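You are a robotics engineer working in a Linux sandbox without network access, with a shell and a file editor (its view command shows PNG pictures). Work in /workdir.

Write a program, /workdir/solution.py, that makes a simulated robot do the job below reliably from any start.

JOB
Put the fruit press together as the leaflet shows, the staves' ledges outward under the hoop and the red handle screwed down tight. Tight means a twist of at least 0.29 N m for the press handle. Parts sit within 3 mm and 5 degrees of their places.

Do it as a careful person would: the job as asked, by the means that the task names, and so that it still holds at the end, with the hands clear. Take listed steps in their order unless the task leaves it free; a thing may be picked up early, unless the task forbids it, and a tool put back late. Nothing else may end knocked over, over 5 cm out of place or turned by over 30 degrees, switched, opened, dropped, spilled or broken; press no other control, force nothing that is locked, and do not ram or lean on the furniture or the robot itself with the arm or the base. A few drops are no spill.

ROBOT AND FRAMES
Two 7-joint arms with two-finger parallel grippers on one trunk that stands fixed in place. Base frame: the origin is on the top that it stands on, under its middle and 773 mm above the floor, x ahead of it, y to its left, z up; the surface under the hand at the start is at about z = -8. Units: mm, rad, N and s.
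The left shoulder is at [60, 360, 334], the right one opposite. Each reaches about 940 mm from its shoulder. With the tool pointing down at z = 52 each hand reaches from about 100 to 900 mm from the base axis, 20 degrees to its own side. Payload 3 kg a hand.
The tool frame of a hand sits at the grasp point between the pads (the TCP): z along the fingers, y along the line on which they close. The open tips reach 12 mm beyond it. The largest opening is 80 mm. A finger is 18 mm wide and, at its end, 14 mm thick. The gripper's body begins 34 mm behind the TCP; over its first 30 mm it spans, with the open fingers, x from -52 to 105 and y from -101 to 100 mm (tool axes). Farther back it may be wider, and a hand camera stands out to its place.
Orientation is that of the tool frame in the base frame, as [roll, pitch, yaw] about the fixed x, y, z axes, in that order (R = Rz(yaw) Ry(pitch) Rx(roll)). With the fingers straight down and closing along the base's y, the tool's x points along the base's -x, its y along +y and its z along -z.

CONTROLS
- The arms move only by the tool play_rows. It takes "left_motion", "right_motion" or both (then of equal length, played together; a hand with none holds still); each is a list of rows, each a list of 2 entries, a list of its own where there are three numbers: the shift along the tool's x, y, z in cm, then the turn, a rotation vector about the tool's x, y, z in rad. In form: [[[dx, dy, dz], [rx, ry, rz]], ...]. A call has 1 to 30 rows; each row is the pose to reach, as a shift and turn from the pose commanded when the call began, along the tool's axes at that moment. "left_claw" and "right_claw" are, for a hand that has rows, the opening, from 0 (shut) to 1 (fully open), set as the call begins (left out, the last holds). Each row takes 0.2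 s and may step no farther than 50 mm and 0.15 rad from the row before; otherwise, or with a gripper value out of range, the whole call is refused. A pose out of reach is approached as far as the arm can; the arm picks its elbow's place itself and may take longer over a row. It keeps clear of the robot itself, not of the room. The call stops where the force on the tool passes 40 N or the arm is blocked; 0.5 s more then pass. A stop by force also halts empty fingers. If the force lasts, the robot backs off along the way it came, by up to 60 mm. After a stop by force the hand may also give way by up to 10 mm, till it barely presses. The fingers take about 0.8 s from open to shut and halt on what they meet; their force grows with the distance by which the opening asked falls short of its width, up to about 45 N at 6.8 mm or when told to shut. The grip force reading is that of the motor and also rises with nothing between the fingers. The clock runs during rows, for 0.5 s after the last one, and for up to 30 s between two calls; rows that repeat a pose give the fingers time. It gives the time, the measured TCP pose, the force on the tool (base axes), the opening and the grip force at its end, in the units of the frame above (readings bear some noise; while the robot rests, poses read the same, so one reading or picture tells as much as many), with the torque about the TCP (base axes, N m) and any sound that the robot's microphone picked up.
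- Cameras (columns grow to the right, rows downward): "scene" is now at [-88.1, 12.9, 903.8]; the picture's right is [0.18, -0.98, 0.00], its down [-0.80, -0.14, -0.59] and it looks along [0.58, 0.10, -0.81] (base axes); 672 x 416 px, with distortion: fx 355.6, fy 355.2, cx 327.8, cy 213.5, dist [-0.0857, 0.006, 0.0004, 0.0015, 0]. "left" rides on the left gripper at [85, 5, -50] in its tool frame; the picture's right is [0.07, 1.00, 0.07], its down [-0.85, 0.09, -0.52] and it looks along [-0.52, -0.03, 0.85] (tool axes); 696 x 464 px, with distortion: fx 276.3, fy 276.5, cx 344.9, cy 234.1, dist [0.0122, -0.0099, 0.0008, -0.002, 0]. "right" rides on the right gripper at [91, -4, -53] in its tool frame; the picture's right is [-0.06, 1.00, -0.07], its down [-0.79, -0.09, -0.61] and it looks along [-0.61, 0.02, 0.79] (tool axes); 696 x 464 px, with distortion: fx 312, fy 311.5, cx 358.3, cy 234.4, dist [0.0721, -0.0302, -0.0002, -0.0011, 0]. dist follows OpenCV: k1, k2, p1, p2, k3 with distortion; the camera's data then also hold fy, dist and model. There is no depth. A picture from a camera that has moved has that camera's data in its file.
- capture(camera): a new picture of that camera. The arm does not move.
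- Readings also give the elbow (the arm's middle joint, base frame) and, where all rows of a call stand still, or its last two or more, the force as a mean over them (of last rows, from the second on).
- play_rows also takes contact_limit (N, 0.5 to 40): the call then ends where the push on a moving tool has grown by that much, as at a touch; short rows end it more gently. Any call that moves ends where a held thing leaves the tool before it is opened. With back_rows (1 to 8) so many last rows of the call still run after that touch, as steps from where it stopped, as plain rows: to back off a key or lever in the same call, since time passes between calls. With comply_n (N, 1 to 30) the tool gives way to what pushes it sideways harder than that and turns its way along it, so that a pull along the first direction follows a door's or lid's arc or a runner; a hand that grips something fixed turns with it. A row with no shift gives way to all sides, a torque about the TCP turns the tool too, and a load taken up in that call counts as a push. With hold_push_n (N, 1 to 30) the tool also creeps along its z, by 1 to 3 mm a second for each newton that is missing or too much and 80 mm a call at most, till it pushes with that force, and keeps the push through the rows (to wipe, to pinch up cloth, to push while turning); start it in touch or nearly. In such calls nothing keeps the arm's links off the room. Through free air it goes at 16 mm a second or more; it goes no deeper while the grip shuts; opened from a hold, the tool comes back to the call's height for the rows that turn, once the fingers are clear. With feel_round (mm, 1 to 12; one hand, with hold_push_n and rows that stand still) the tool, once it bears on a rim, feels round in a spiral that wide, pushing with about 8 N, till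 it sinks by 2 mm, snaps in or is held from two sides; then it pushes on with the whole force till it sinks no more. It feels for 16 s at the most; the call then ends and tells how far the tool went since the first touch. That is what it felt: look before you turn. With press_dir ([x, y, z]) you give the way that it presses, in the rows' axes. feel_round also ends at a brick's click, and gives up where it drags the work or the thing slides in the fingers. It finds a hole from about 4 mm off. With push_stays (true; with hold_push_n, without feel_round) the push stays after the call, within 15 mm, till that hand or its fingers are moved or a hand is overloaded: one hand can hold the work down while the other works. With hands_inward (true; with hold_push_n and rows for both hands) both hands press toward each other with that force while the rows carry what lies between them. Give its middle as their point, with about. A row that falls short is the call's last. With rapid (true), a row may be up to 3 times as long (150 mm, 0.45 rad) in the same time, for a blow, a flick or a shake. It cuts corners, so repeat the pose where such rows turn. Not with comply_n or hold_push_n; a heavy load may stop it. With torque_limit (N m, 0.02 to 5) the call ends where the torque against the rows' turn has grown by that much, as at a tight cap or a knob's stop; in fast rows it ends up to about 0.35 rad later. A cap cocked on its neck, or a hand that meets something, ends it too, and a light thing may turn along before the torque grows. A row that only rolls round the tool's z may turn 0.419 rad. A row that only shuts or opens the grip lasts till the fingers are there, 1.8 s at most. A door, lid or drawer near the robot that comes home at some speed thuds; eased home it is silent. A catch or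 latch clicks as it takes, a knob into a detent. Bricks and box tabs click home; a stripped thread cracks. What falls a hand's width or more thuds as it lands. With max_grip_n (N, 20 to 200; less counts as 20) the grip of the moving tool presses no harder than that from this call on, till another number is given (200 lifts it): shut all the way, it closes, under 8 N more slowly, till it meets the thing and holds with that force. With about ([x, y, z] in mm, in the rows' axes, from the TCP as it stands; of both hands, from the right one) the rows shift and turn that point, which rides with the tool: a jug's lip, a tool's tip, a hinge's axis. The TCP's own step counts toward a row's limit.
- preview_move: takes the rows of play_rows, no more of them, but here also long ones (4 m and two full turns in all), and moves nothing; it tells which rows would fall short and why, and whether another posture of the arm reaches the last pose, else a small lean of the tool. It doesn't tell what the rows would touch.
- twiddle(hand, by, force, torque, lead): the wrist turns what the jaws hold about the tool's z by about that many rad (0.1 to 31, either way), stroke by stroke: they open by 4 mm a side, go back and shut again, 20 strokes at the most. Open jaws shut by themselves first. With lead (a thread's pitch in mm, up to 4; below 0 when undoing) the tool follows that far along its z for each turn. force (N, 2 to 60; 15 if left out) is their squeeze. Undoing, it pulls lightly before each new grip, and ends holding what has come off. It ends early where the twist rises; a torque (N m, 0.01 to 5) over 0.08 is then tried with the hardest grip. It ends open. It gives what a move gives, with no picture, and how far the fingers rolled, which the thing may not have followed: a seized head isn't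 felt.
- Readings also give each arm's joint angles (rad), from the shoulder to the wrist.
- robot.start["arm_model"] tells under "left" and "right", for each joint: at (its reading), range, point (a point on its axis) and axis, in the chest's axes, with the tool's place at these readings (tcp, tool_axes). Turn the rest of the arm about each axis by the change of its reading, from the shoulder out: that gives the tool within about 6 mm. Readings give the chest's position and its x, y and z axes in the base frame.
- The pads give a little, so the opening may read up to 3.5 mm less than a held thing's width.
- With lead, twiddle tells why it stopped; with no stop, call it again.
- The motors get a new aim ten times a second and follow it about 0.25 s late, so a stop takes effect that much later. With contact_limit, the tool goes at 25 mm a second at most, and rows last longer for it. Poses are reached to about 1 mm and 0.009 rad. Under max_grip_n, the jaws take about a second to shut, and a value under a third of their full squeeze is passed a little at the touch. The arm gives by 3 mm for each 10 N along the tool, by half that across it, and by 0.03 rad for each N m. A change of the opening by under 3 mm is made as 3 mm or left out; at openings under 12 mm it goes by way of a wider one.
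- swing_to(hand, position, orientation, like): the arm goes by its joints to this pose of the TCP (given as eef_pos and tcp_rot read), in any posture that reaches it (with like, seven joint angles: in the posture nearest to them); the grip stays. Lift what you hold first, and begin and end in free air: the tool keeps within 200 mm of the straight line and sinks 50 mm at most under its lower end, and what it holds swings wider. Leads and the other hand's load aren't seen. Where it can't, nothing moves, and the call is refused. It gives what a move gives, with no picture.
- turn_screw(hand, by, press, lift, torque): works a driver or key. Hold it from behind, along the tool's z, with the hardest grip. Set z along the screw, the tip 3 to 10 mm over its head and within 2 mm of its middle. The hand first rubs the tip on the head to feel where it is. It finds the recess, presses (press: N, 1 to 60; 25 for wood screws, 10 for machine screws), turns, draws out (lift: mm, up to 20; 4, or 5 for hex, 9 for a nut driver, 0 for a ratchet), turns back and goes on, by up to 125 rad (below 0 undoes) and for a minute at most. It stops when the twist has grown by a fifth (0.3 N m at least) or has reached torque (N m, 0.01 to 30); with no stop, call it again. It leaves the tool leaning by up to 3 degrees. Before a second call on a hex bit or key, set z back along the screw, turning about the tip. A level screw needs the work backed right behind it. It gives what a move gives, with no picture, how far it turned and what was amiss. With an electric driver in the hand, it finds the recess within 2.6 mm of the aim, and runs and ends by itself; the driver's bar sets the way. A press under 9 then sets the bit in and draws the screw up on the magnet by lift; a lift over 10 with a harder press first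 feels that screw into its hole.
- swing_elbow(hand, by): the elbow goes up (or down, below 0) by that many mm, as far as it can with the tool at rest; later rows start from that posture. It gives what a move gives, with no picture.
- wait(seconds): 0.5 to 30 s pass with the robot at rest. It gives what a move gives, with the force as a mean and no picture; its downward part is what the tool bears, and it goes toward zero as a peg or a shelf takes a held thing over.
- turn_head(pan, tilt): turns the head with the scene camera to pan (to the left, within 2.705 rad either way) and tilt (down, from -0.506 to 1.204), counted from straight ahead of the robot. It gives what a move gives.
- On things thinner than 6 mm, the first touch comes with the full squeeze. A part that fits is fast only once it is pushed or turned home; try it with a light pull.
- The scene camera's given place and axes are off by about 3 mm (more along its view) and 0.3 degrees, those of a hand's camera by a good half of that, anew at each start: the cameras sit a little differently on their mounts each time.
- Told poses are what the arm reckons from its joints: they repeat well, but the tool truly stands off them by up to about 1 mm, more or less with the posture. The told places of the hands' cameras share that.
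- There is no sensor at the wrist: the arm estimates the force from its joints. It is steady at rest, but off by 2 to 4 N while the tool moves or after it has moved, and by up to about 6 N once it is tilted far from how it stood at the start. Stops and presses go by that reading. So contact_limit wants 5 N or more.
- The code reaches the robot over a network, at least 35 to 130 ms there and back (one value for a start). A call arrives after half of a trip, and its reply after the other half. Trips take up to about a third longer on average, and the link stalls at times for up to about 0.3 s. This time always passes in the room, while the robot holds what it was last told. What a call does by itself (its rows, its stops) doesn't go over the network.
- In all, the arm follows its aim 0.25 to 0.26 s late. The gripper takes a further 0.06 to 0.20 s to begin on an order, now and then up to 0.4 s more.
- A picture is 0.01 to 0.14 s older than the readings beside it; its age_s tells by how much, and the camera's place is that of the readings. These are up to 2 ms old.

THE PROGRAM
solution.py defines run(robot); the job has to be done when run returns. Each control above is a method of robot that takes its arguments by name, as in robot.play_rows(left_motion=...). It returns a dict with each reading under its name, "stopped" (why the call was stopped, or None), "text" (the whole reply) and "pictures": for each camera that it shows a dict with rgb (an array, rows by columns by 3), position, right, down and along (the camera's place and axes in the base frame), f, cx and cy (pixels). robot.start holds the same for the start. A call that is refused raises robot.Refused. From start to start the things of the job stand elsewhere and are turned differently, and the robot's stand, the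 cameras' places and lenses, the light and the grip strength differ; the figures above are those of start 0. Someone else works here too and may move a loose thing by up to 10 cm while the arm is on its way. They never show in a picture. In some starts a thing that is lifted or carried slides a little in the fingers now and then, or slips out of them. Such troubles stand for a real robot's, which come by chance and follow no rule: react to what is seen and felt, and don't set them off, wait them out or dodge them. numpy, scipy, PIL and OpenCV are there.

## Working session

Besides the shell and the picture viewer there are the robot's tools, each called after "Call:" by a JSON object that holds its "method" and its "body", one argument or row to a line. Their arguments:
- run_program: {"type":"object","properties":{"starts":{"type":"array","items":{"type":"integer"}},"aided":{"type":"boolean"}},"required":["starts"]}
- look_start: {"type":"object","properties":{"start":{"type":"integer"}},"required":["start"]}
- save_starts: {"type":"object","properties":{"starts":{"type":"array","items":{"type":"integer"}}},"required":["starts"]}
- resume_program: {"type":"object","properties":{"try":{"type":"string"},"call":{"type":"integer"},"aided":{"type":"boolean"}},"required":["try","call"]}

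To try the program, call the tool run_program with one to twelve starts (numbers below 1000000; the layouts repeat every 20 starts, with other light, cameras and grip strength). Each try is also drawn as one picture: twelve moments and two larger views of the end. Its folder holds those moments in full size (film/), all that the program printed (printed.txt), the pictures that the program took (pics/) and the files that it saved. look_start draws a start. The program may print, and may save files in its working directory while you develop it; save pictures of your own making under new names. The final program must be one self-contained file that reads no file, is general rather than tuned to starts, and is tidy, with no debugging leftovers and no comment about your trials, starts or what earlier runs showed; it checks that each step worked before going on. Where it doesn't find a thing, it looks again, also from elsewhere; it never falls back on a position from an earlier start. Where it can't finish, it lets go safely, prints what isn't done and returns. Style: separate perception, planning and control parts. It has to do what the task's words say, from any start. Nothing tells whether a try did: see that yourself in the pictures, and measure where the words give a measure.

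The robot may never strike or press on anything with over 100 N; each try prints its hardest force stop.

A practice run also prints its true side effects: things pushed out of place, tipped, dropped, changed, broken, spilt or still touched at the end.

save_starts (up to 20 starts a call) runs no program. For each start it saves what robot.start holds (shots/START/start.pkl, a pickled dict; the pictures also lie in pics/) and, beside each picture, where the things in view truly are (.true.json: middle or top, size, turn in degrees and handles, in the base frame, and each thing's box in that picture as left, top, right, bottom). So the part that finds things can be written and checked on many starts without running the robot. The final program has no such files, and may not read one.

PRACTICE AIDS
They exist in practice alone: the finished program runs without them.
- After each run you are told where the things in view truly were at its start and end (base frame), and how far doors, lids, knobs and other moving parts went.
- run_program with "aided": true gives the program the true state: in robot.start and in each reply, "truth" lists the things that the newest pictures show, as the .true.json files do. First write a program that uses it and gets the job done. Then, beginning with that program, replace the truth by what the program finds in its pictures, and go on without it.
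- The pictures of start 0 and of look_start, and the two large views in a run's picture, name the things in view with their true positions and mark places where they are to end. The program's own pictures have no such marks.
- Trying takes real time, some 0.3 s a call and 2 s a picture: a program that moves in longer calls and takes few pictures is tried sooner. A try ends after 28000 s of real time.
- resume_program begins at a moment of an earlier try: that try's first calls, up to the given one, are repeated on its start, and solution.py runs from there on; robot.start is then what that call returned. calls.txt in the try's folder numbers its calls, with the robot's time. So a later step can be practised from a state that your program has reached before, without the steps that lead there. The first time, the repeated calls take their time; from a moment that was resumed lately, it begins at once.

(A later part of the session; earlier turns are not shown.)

View /workdir/v/m.png

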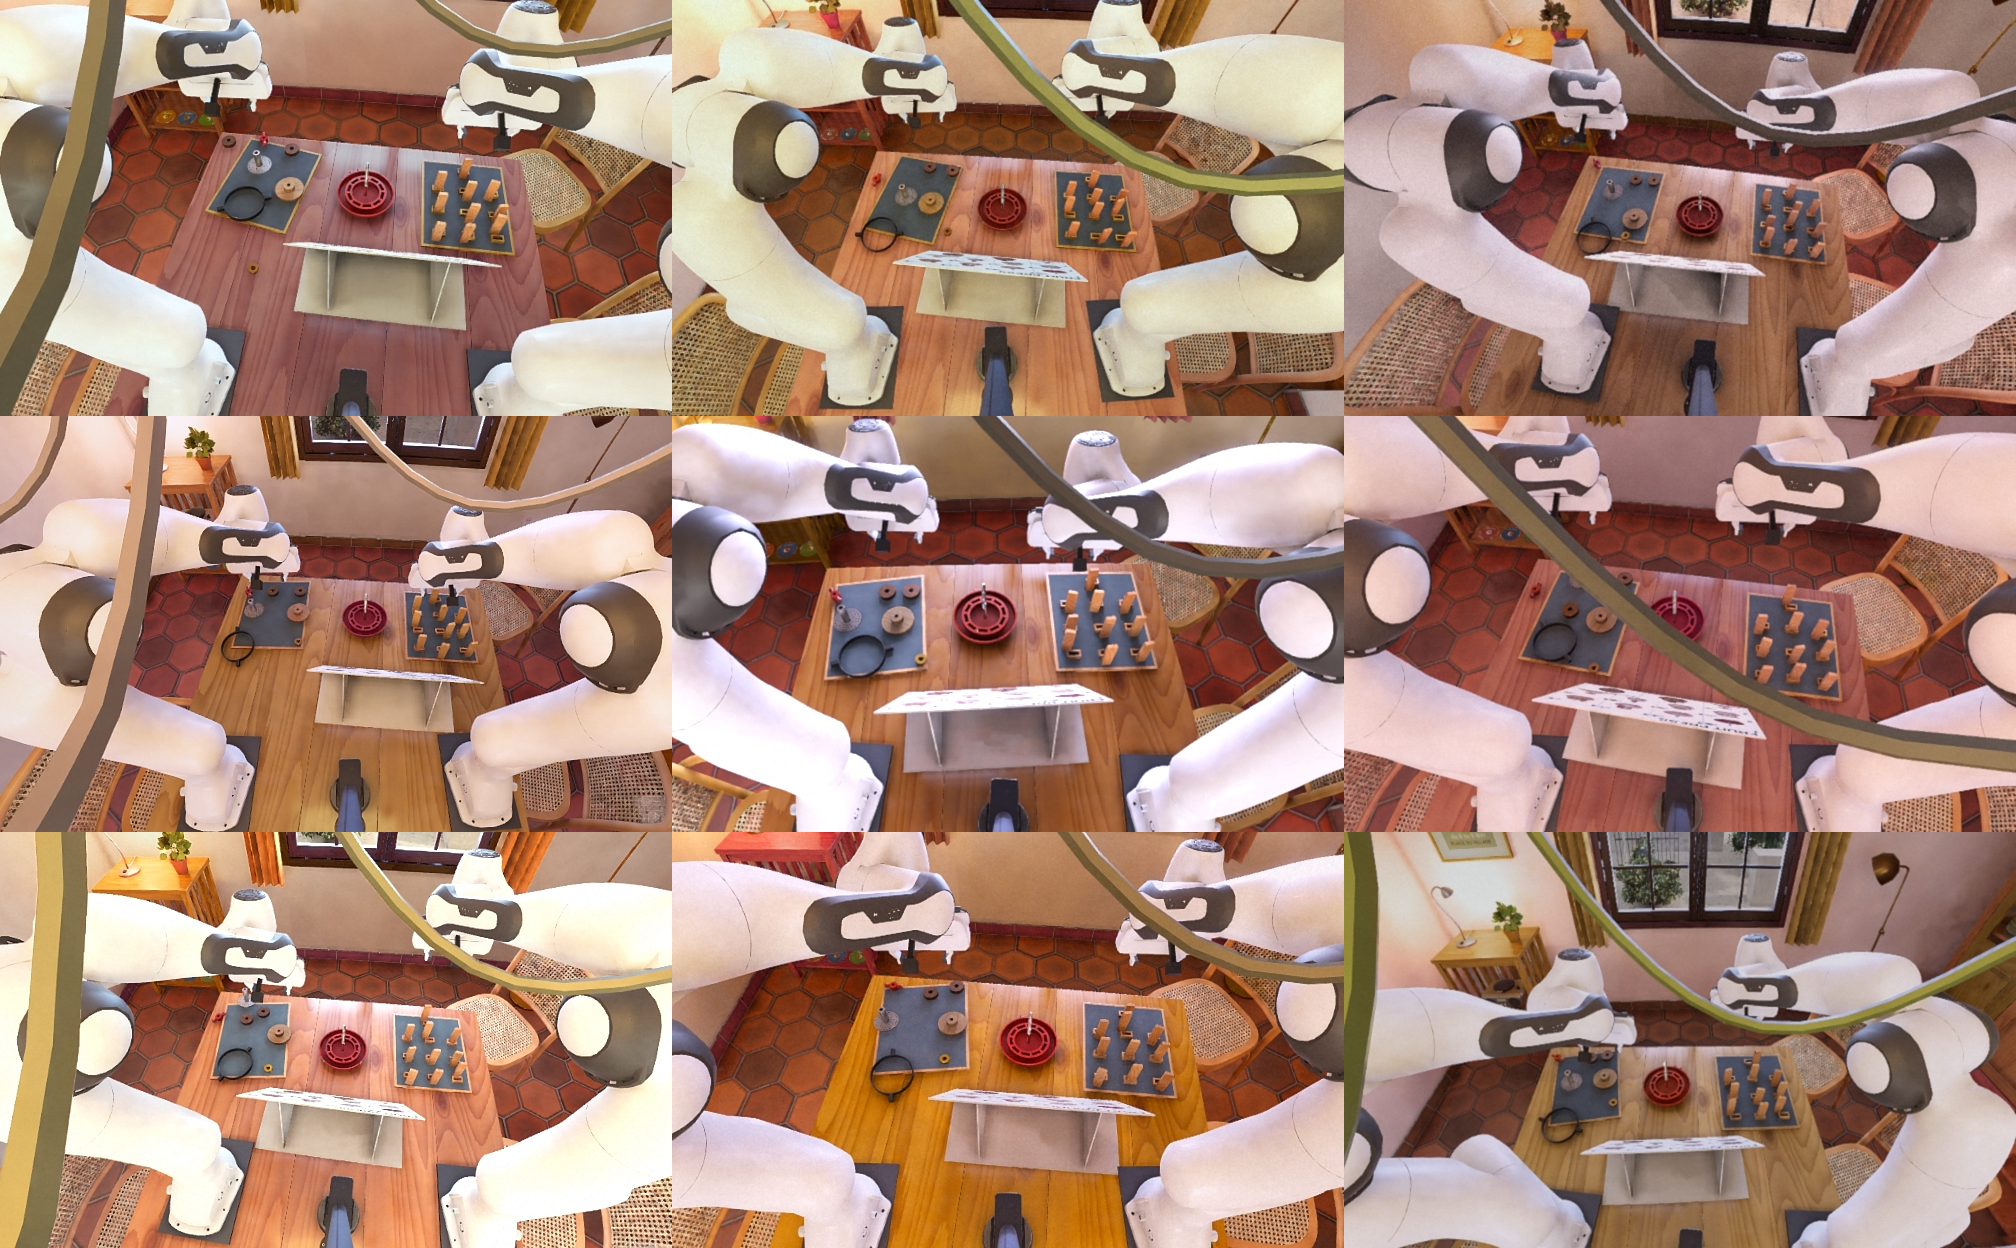

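```bash
mkdir -p /workdir/dev; cd /workdir; cat > dev/base.py <<'EOF'
import numpy as np, cv2, pickle, time
from scipy.spatial.transform import Rotation as Rot

def rz(a): return Rot.from_euler('z', a).as_matrix()
DOWN = np.diag([-1., 1., -1.])
def down(yaw=0., tilt=0.):
    return rz(yaw) @ Rot.from_euler('y', tilt).as_matrix() @ DOWN

class Dev:
    def __init__(s, robot):
        s.r = robot; s.last = robot.start; s.n = 0
        s.mount = {}
        for h in ('left', 'right'):
            pic = robot.start.get('pictures', {}).get(h)
            if pic is not None: s.setmount(h, pic)
    def setmount(s, h, pic):
        p, R = s.pose(h)
        s.mount[h] = (R.T @ (pic['position'] - p), R.T @ np.stack([pic['right'], pic['down'], pic['along']], 1))
    def pose(s, h):
        return np.array(s.last[h + '_eef_pos'], float), Rot.from_euler('xyz', s.last[h + '_tcp_rot']).as_matrix()
    def upd(s, o):
        s.last = {**s.last, **o}; return o
    def rows(s, h, p, R, step=40, rstep=.13):
        p0, R0 = s.pose(h)
        d = R0.T @ (np.array(p) - p0); w = Rot.from_matrix(R0.T @ R).as_rotvec()
        n = int(max(1, np.ceil(np.linalg.norm(d) / step), np.ceil(np.linalg.norm(w) / rstep)))
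        return [[(d * k / n / 10).tolist(), (w * k / n).tolist()] for k in range(1, n + 1)]
    def move(s, h, p, R=None, step=40, claw=None, **kw):
        if R is None: R = s.pose(h)[1]
        while True:
            rows = s.rows(h, p, R, step)
            a = {h + '_motion': rows[:30]}
            if claw is not None: a[h + '_claw'] = claw / 80
            o = s.upd(s.r.play_rows(**a, **kw))
            if len(rows) <= 30 or o['stopped']: break
        s.say(h, o, 'move %s' % np.round(p, 1))
        return o
    def say(s, h, o, t=''):
        print(t, h, 't=%.1f' % o['clock'], o.get(h + '_eef_pos'), o.get(h + '_tcp_rot'), 'F', o.get(h + '_contact_force'), 'T', o.get(h + '_torque'), 'w', o.get(h + '_width'), o.get(h + '_finger_force'), o['stopped'])
    def grip(s, h, w, **kw):
        o = s.upd(s.r.play_rows(**{h + '_motion': [[[0, 0, 0], [0, 0, 0]]], h + '_claw': w / 80}, **kw)); s.say(h, o, 'grip'); return o
    def cap(s, h, name=None):
        o = s.upd(s.r.capture(camera=h)); pic = dict(o['pictures'][h])
        if h != 'scene':
            pic['tool'] = s.pose(h); pic['width'] = s.last[h + '_width']; pic['q'] = s.last[h + '_joint angles']; s.setmount(h, pic)
        pic['truth'] = o.get('truth')
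        pickle.dump(pic, open('%s.pkl' % (name or 'p%02d' % s.n), 'wb')); s.n += 1
        return pic
EOF
cat > dev/e1.py <<'EOF'
def run(robot):
    d = Dev(robot)
    print(robot.start.get('truth'))
    o = d.move('right', [500, -200, 400], down(np.pi / 2))
    print(o['text']); print(o.keys())
    d.move('right', [500, -10, 330], down(np.pi - .01, -0.4))
    o = robot.capture(camera='scene'); print(o['text']); print(o.keys())
    d.cap('right')
    d.move('right', [400, -80, 270], down(np.pi - .01, -0.4))
    d.cap('right')
    d.move('right', [400, 80, 270], down(np.pi - .01, -0.4))
    d.cap('right')
    d.move('right', [500, -200, 350], down(np.pi / 2))
    d.move('right', [500, -200, 200], down(np.pi / 2))
    d.cap('right')
    d.move('right', [520, -240, 200], down(np.pi - 0.01))
    d.cap('right')
    d.move('left', [560, 400, 250], down(0, 0.3))
    d.cap('left')
    d.move('left', [680, 480, 110], down(0))
    d.cap('left')
    d.move('left', [560, 420, 110], down(0))
    d.cap('left')
    d.move('left', [400, 420, 110], down(0))
    d.cap('left')
    d.move('left', [480, 300, 110], down(0))
    d.cap('left')
    d.move('left', [560, 200, 250], down(-1.5))
    d.move('left', [571, 10, 190], down(-1.57, .3))
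    d.cap('left')
EOF
cat dev/base.py dev/e1.py > solution.py
```

```text
(no output)
```

Call:
{"method": "run_program", "body": {
  "starts": [0],
  "aided": true
}}

```text
start 0: the program ran to its end; ended at 32 s after 26 calls; force stops 0; side effects: none; picture: runs/003_start0/film.png
truly, at the start (base frame, mm): fruit press pan middle [571.0, 49.0, 67.0], turned 111.0 degrees; press drain plate middle [552.0, 426.0, 28.0], turned -160.0 degrees; press stave middle [409.0, -303.0, 41.0], turned 84.0 degrees; press stave middle [400.0, -226.0, 41.0], turned 93.0 degrees; press stave middle [399.0, -159.0, 41.0], turned 81.0 degrees; press stave middle [477.0, -318.0, 41.0], turned 88.0 degrees; press stave middle [512.0, -237.0, 41.0], turned 86.0 degrees; press stave middle [468.0, -151.0, 41.0], turned 107.0 degrees; press stave middle [556.0, -312.0, 41.0], turned 102.0 degrees; press stave middle [586.0, -241.0, 41.0], turned 92.0 degrees; press stave middle [551.0, -154.0, 41.0], turned 95.0 degrees; press stave middle [661.0, -226.0, 41.0], turned 101.0 degrees; press hoop middle [376.0, 427.0, 6.0], turned -153.0 degrees; pressing plate middle [527.0, 293.0, 13.0], turned 2.0 degrees; round press block middle [666.0, 306.0, 6.0], turned -122.0 degrees; round press block middle [537.0, 525.0, 3.0], turned -147.0 degrees
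truly, at the end (base frame, mm): fruit press pan middle [571.0, 49.0, 67.0], turned 111.0 degrees; press drain plate middle [608.0, 376.0, 28.0], turned -159.0 degrees; press stave middle [409.0, -303.0, 41.0], turned 84.0 degrees; press stave middle [400.0, -226.0, 41.0], turned 93.0 degrees; press stave middle [399.0, -159.0, 41.0], turned 81.0 degrees; press stave middle [477.0, -318.0, 41.0], turned 88.0 degrees; press stave middle [512.0, -237.0, 41.0], turned 86.0 degrees; press stave middle [468.0, -151.0, 41.0], turned 107.0 degrees; press stave middle [556.0, -312.0, 41.0], turned 102.0 degrees; press stave middle [586.0, -241.0, 41.0], turned 92.0 degrees; press stave middle [551.0, -154.0, 41.0], turned 95.0 degrees; press stave middle [661.0, -226.0, 41.0], turned 101.0 degrees; press hoop middle [376.0, 427.0, 6.0], turned -153.0 degrees; pressing plate middle [527.0, 293.0, 13.0], turned 2.0 degrees; round press block middle [666.0, 306.0, 6.0], turned -122.0 degrees; round press block middle [537.0, 525.0, 3.0], turned -147.0 degrees
-0.002, 1.225, -1.225]
right_elbow: [53.0, -363.9, 661.1]
right joints allow a turn about the tool's z of: [3.316, -2.443]
chest position: [-0.2, -0.0, 333.9]
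chest axes: [[1.0, 0.0, 0.0], [0.0, 1.0, 0.0], [0.0, 0.0, 1.0]]
head pan, tilt: [0.178, 0.944]
dict_keys(['stopped', 'text', 'clock', 'left_eef_pos', 'left_tcp_rot', 'left_contact_force', 'left_torque', 'left_width', 'left_finger_force', 'left_joint angles', 'left_elbow', 'right_eef_pos', 'right_tcp_rot', 'right_contact_force', 'right_torque', 'right_width', 'right_finger_force', 'right_joint angles', 'right_elbow', "right joints allow a turn about the tool's z of", 'chest position', 'chest axes', 'head pan, tilt', 'truth', 'pictures'])
move [500 -10 330] right t=6.4 [500.5, -9.7, 329.1] [-3.14, 0.396, -0.012] F [-0.2, 0.8, 2.2] T [-0.05, -0.29, -0.04] w 80.0 0.2 None
taken
dict_keys(['stopped', 'text', 'taken', 'truth', 'pictures'])
move [400 -80 270] right t=8.1 [399.0, -80.1, 270.5] [3.138, 0.4, -0.012] F [-0.8, 2.0, -0.1] T [-0.13, -0.1, -0.04] w 80.0 0.1 None
move [400  80 270] right t=9.9 [400.8, 79.9, 270.1] [3.14, 0.403, -0.012] F [0.8, 1.2, -0.4] T [0.0, 0.05, 0.07] w 80.0 0.2 None
move [ 500 -200  350] right t=13.3 [500.1, -200.7, 349.4] [3.14, 0.002, -1.574] F [0.3, 0.3, 1.5] T [-0.04, 0.11, 0.28] w 80.0 0.0 None
move [ 500 -200  200] right t=14.7 [500.6, -199.5, 200.0] [3.142, 0.0, -1.571] F [-0.1, -0.6, -1.4] T [0.12, -0.19, -0.01] w 80.0 0.0 None
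move [ 520 -240  200] right t=18.1 [520.1, -239.7, 200.3] [-3.14, -0.002, -0.007] F [1.2, -0.3, -0.5] T [0.0, 0.08, 0.1] w 80.0 0.1 None
move [560 400 250] left t=19.4 [559.9, 400.2, 250.0] [3.14, -0.298, 3.14] F [0.9, 0.0, 1.1] T [-0.09, 0.11, 0.02] w 80.0 0.1 None
move [680 480 110] left t=21.4 [679.9, 480.0, 110.2] [3.141, -0.009, 3.142] F [0.8, -0.6, 0.1] T [0.01, 0.12, 0.1] w 80.0 0.1 None
move [560 420 110] left t=22.9 [558.9, 419.9, 109.2] [-3.138, 0.012, -3.14] F [-0.1, 0.8, -0.3] T [0.06, 0.17, 0.04] w 80.0 0.1 None
move [400 420 110] left t=24.4 [400.5, 420.0, 110.6] [3.138, -0.002, -3.14] F [0.1, 0.5, 0.7] T [-0.04, -0.04, -0.01] w 80.0 0.1 None
move [480 300 110] left t=26.7 [480.1, 300.4, 109.9] [3.14, -0.005, -3.14] F [0.4, 1.6, 0.2] T [0.0, 0.14, 0.16] w 80.0 0.1 None
move [560 200 250] left t=30.0 [559.2, 199.8, 250.2] [-3.137, 0.002, 1.635] F [-0.3, 0.4, 0.3] T [-0.21, -0.05, 0.01] w 80.0 0.0 None
move [571  10 190] left t=31.6 [571.8, 10.1, 190.1] [3.133, -0.304, 1.582] F [-0.2, 1.4, -0.4] T [-0.25, 0.13, 0.0] w 80.0 0.1 None
```

```bash
cd /workdir; ls runs/003_start0 runs/003_start0/*/; cat runs/003_start0/calls.txt | head -30; cat > dev/show.py <<'EOF'
import sys,pickle,cv2,numpy as np
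# show.py out scale cols files...
out,sc,cols=sys.argv[1],float(sys.argv[2]),int(sys.argv[3])
ims=[]
for f in sys.argv[4:]:
    crop=None
    if ':' in f: f,c=f.split(':'); crop=list(map(int,c.split(',')))
    im=pickle.load(open(f,'rb'))['rgb'][:,:,::-1] if f.endswith('.pkl') else cv2.imread(f)
    if crop: im=im[crop[1]:crop[3],crop[0]:crop[2]]
    im=cv2.resize(im,None,fx=sc,fy=sc,interpolation=cv2.INTER_CUBIC if sc>=1 else cv2.INTER_AREA)
    cv2.putText(im,f.split('/')[-1][:-4],(3,12),0,.4,(0,255,0),1)
    ims.append(im)
H=max(i.shape[0] for i in ims);W=max(i.shape[1] for i in ims)
M=np.zeros((H*((len(ims)+cols-1)//cols),W*min(cols,len(ims)),3),np.uint8)
for k,i in enumerate(ims): M[k//cols*H:k//cols*H+i.shape[0],k%cols*W:k%cols*W+i.shape[1]]=i
cv2.imwrite(out,M)
EOF
python3 dev/show.py v/a.png 2 1 runs/003_start0/p00.pkl
```

```text
runs/003_start0:
calls.txt
film
film.png
p00.pkl
p01.pkl
p02.pkl
p03.pkl
p04.pkl
p05.pkl
p06.pkl
p07.pkl
p08.pkl
p09.pkl
p10.pkl
pics
printed.txt
solution.py

runs/003_start0/film/:
00_0s.png
01_6s.png
02_6s.png
03_7s.png
04_13s.png
05_13s.png
06_19s.png
07_19s.png
08_25s.png
09_30s.png
10_30s.png
11_32s.png

runs/003_start0/pics/:
000_left.json
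000_left.png
000_right.json
000_right.png
000_scene.json
000_scene.png
004_scene.json
004_scene.png
005_right.json
005_right.png
007_right.json
007_right.png
009_right.json
009_right.png
013_right.json
013_right.png
015_right.json
015_right.png
018_left.json
018_left.png
020_left.json
020_left.png
022_left.json
022_left.png
024_left.json
024_left.png
027_left.json
027_left.png
031_left.json
031_left.png
1 3.2 s play_rows
2 6.4 s play_rows
3 6.5 s capture
4 6.7 s capture
5 8.1 s play_rows
6 8.2 s capture
7 9.9 s play_rows
8 10.1 s capture
9 13.3 s play_rows
10 14.7 s play_rows
11 14.8 s capture
12 18.1 s play_rows
13 18.2 s capture
14 19.4 s play_rows
15 19.5 s capture
16 21.4 s play_rows
17 21.5 s capture
18 22.9 s play_rows
19 23.0 s capture
20 24.4 s play_rows
21 24.5 s capture
22 26.7 s play_rows
23 27.0 s capture
24 30.0 s play_rows
25 31.6 s play_rows
26 31.8 s capture
```

View /workdir/v/a.png

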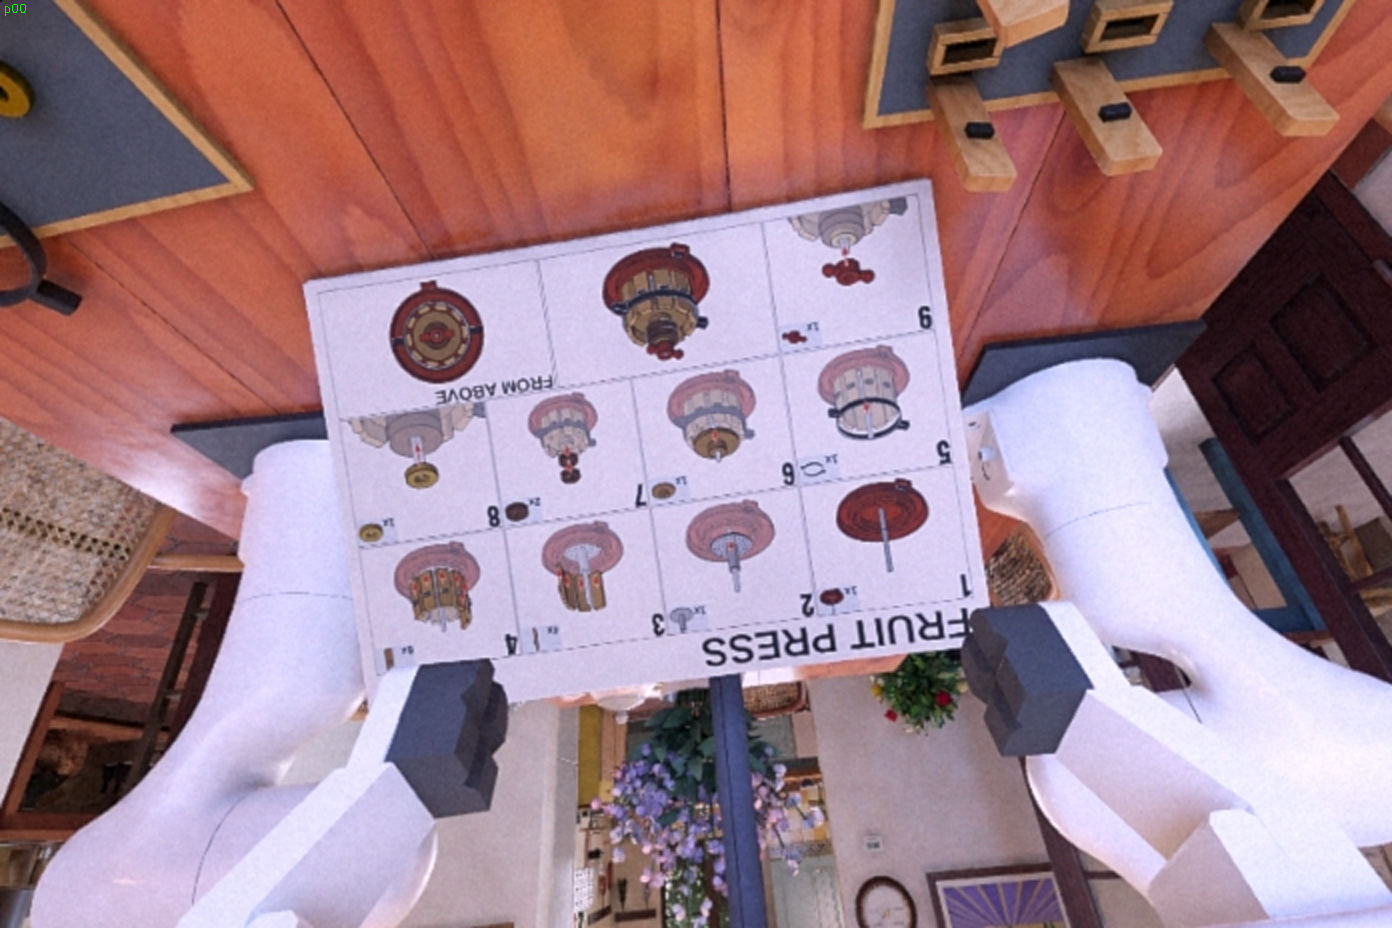

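View /workdir/runs/003_start0/film.png

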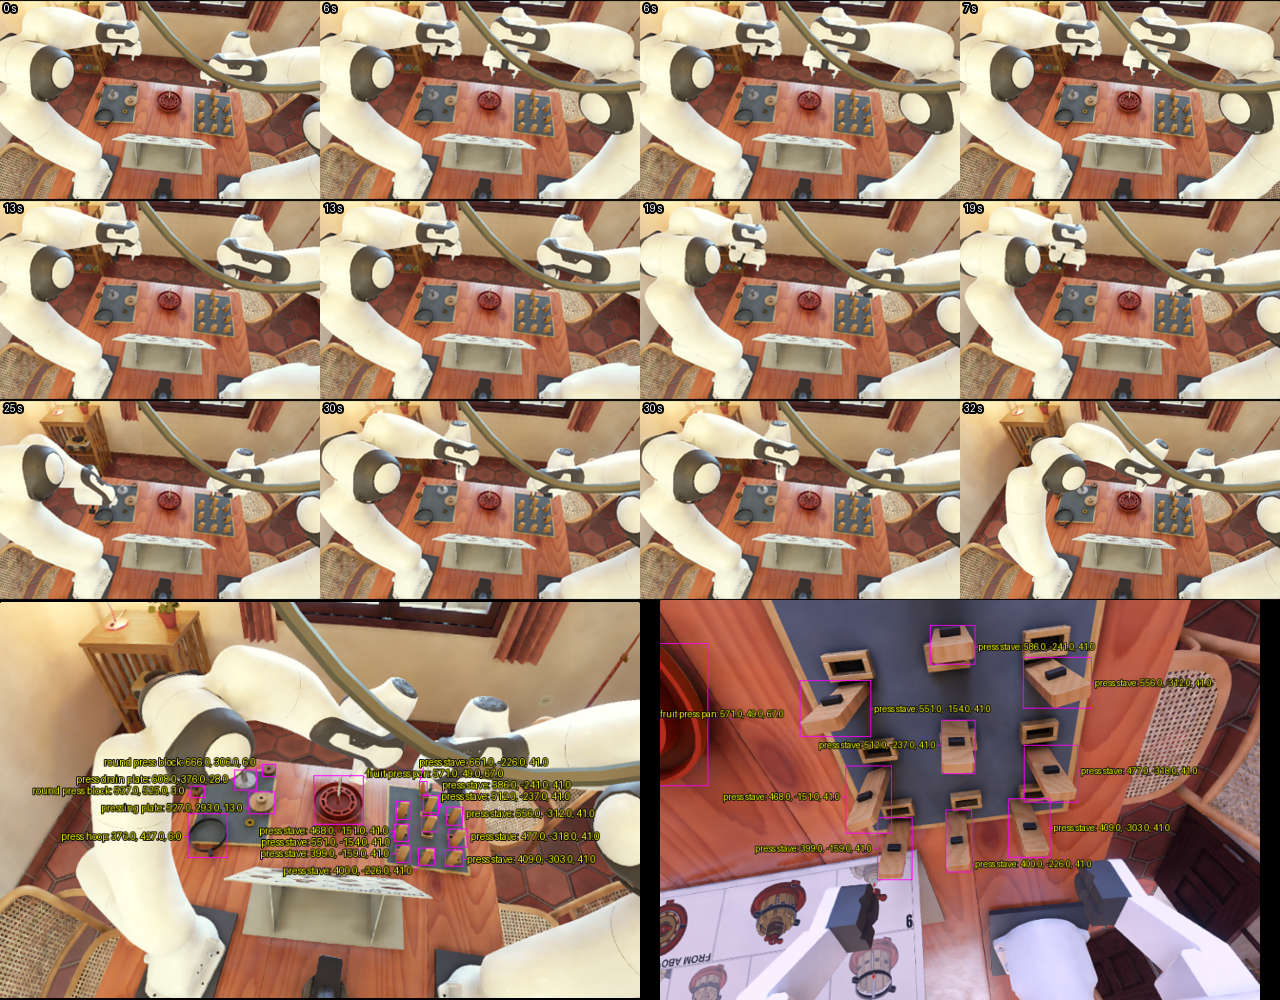

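```bash
cd /workdir; python3 -c "
import pickle,cv2,numpy as np
for n in (1,2):
    im=pickle.load(open(f'runs/003_start0/p0{n}.pkl','rb'))['rgb'][::-1,::-1,::-1]
    cv2.imwrite(f'v/l{n}.png',cv2.resize(im,None,fx=2.6,fy=2.6,interpolation=cv2.INTER_CUBIC))
"; python3 dev/show.py v/a.png 1.4 2 runs/003_start0/p0{3,4,5,6}.pkl;  python3 dev/show.py v/b.png 1.4 2 runs/003_start0/p{07,08,09,10}.pkl
```

```text
(no output)
```

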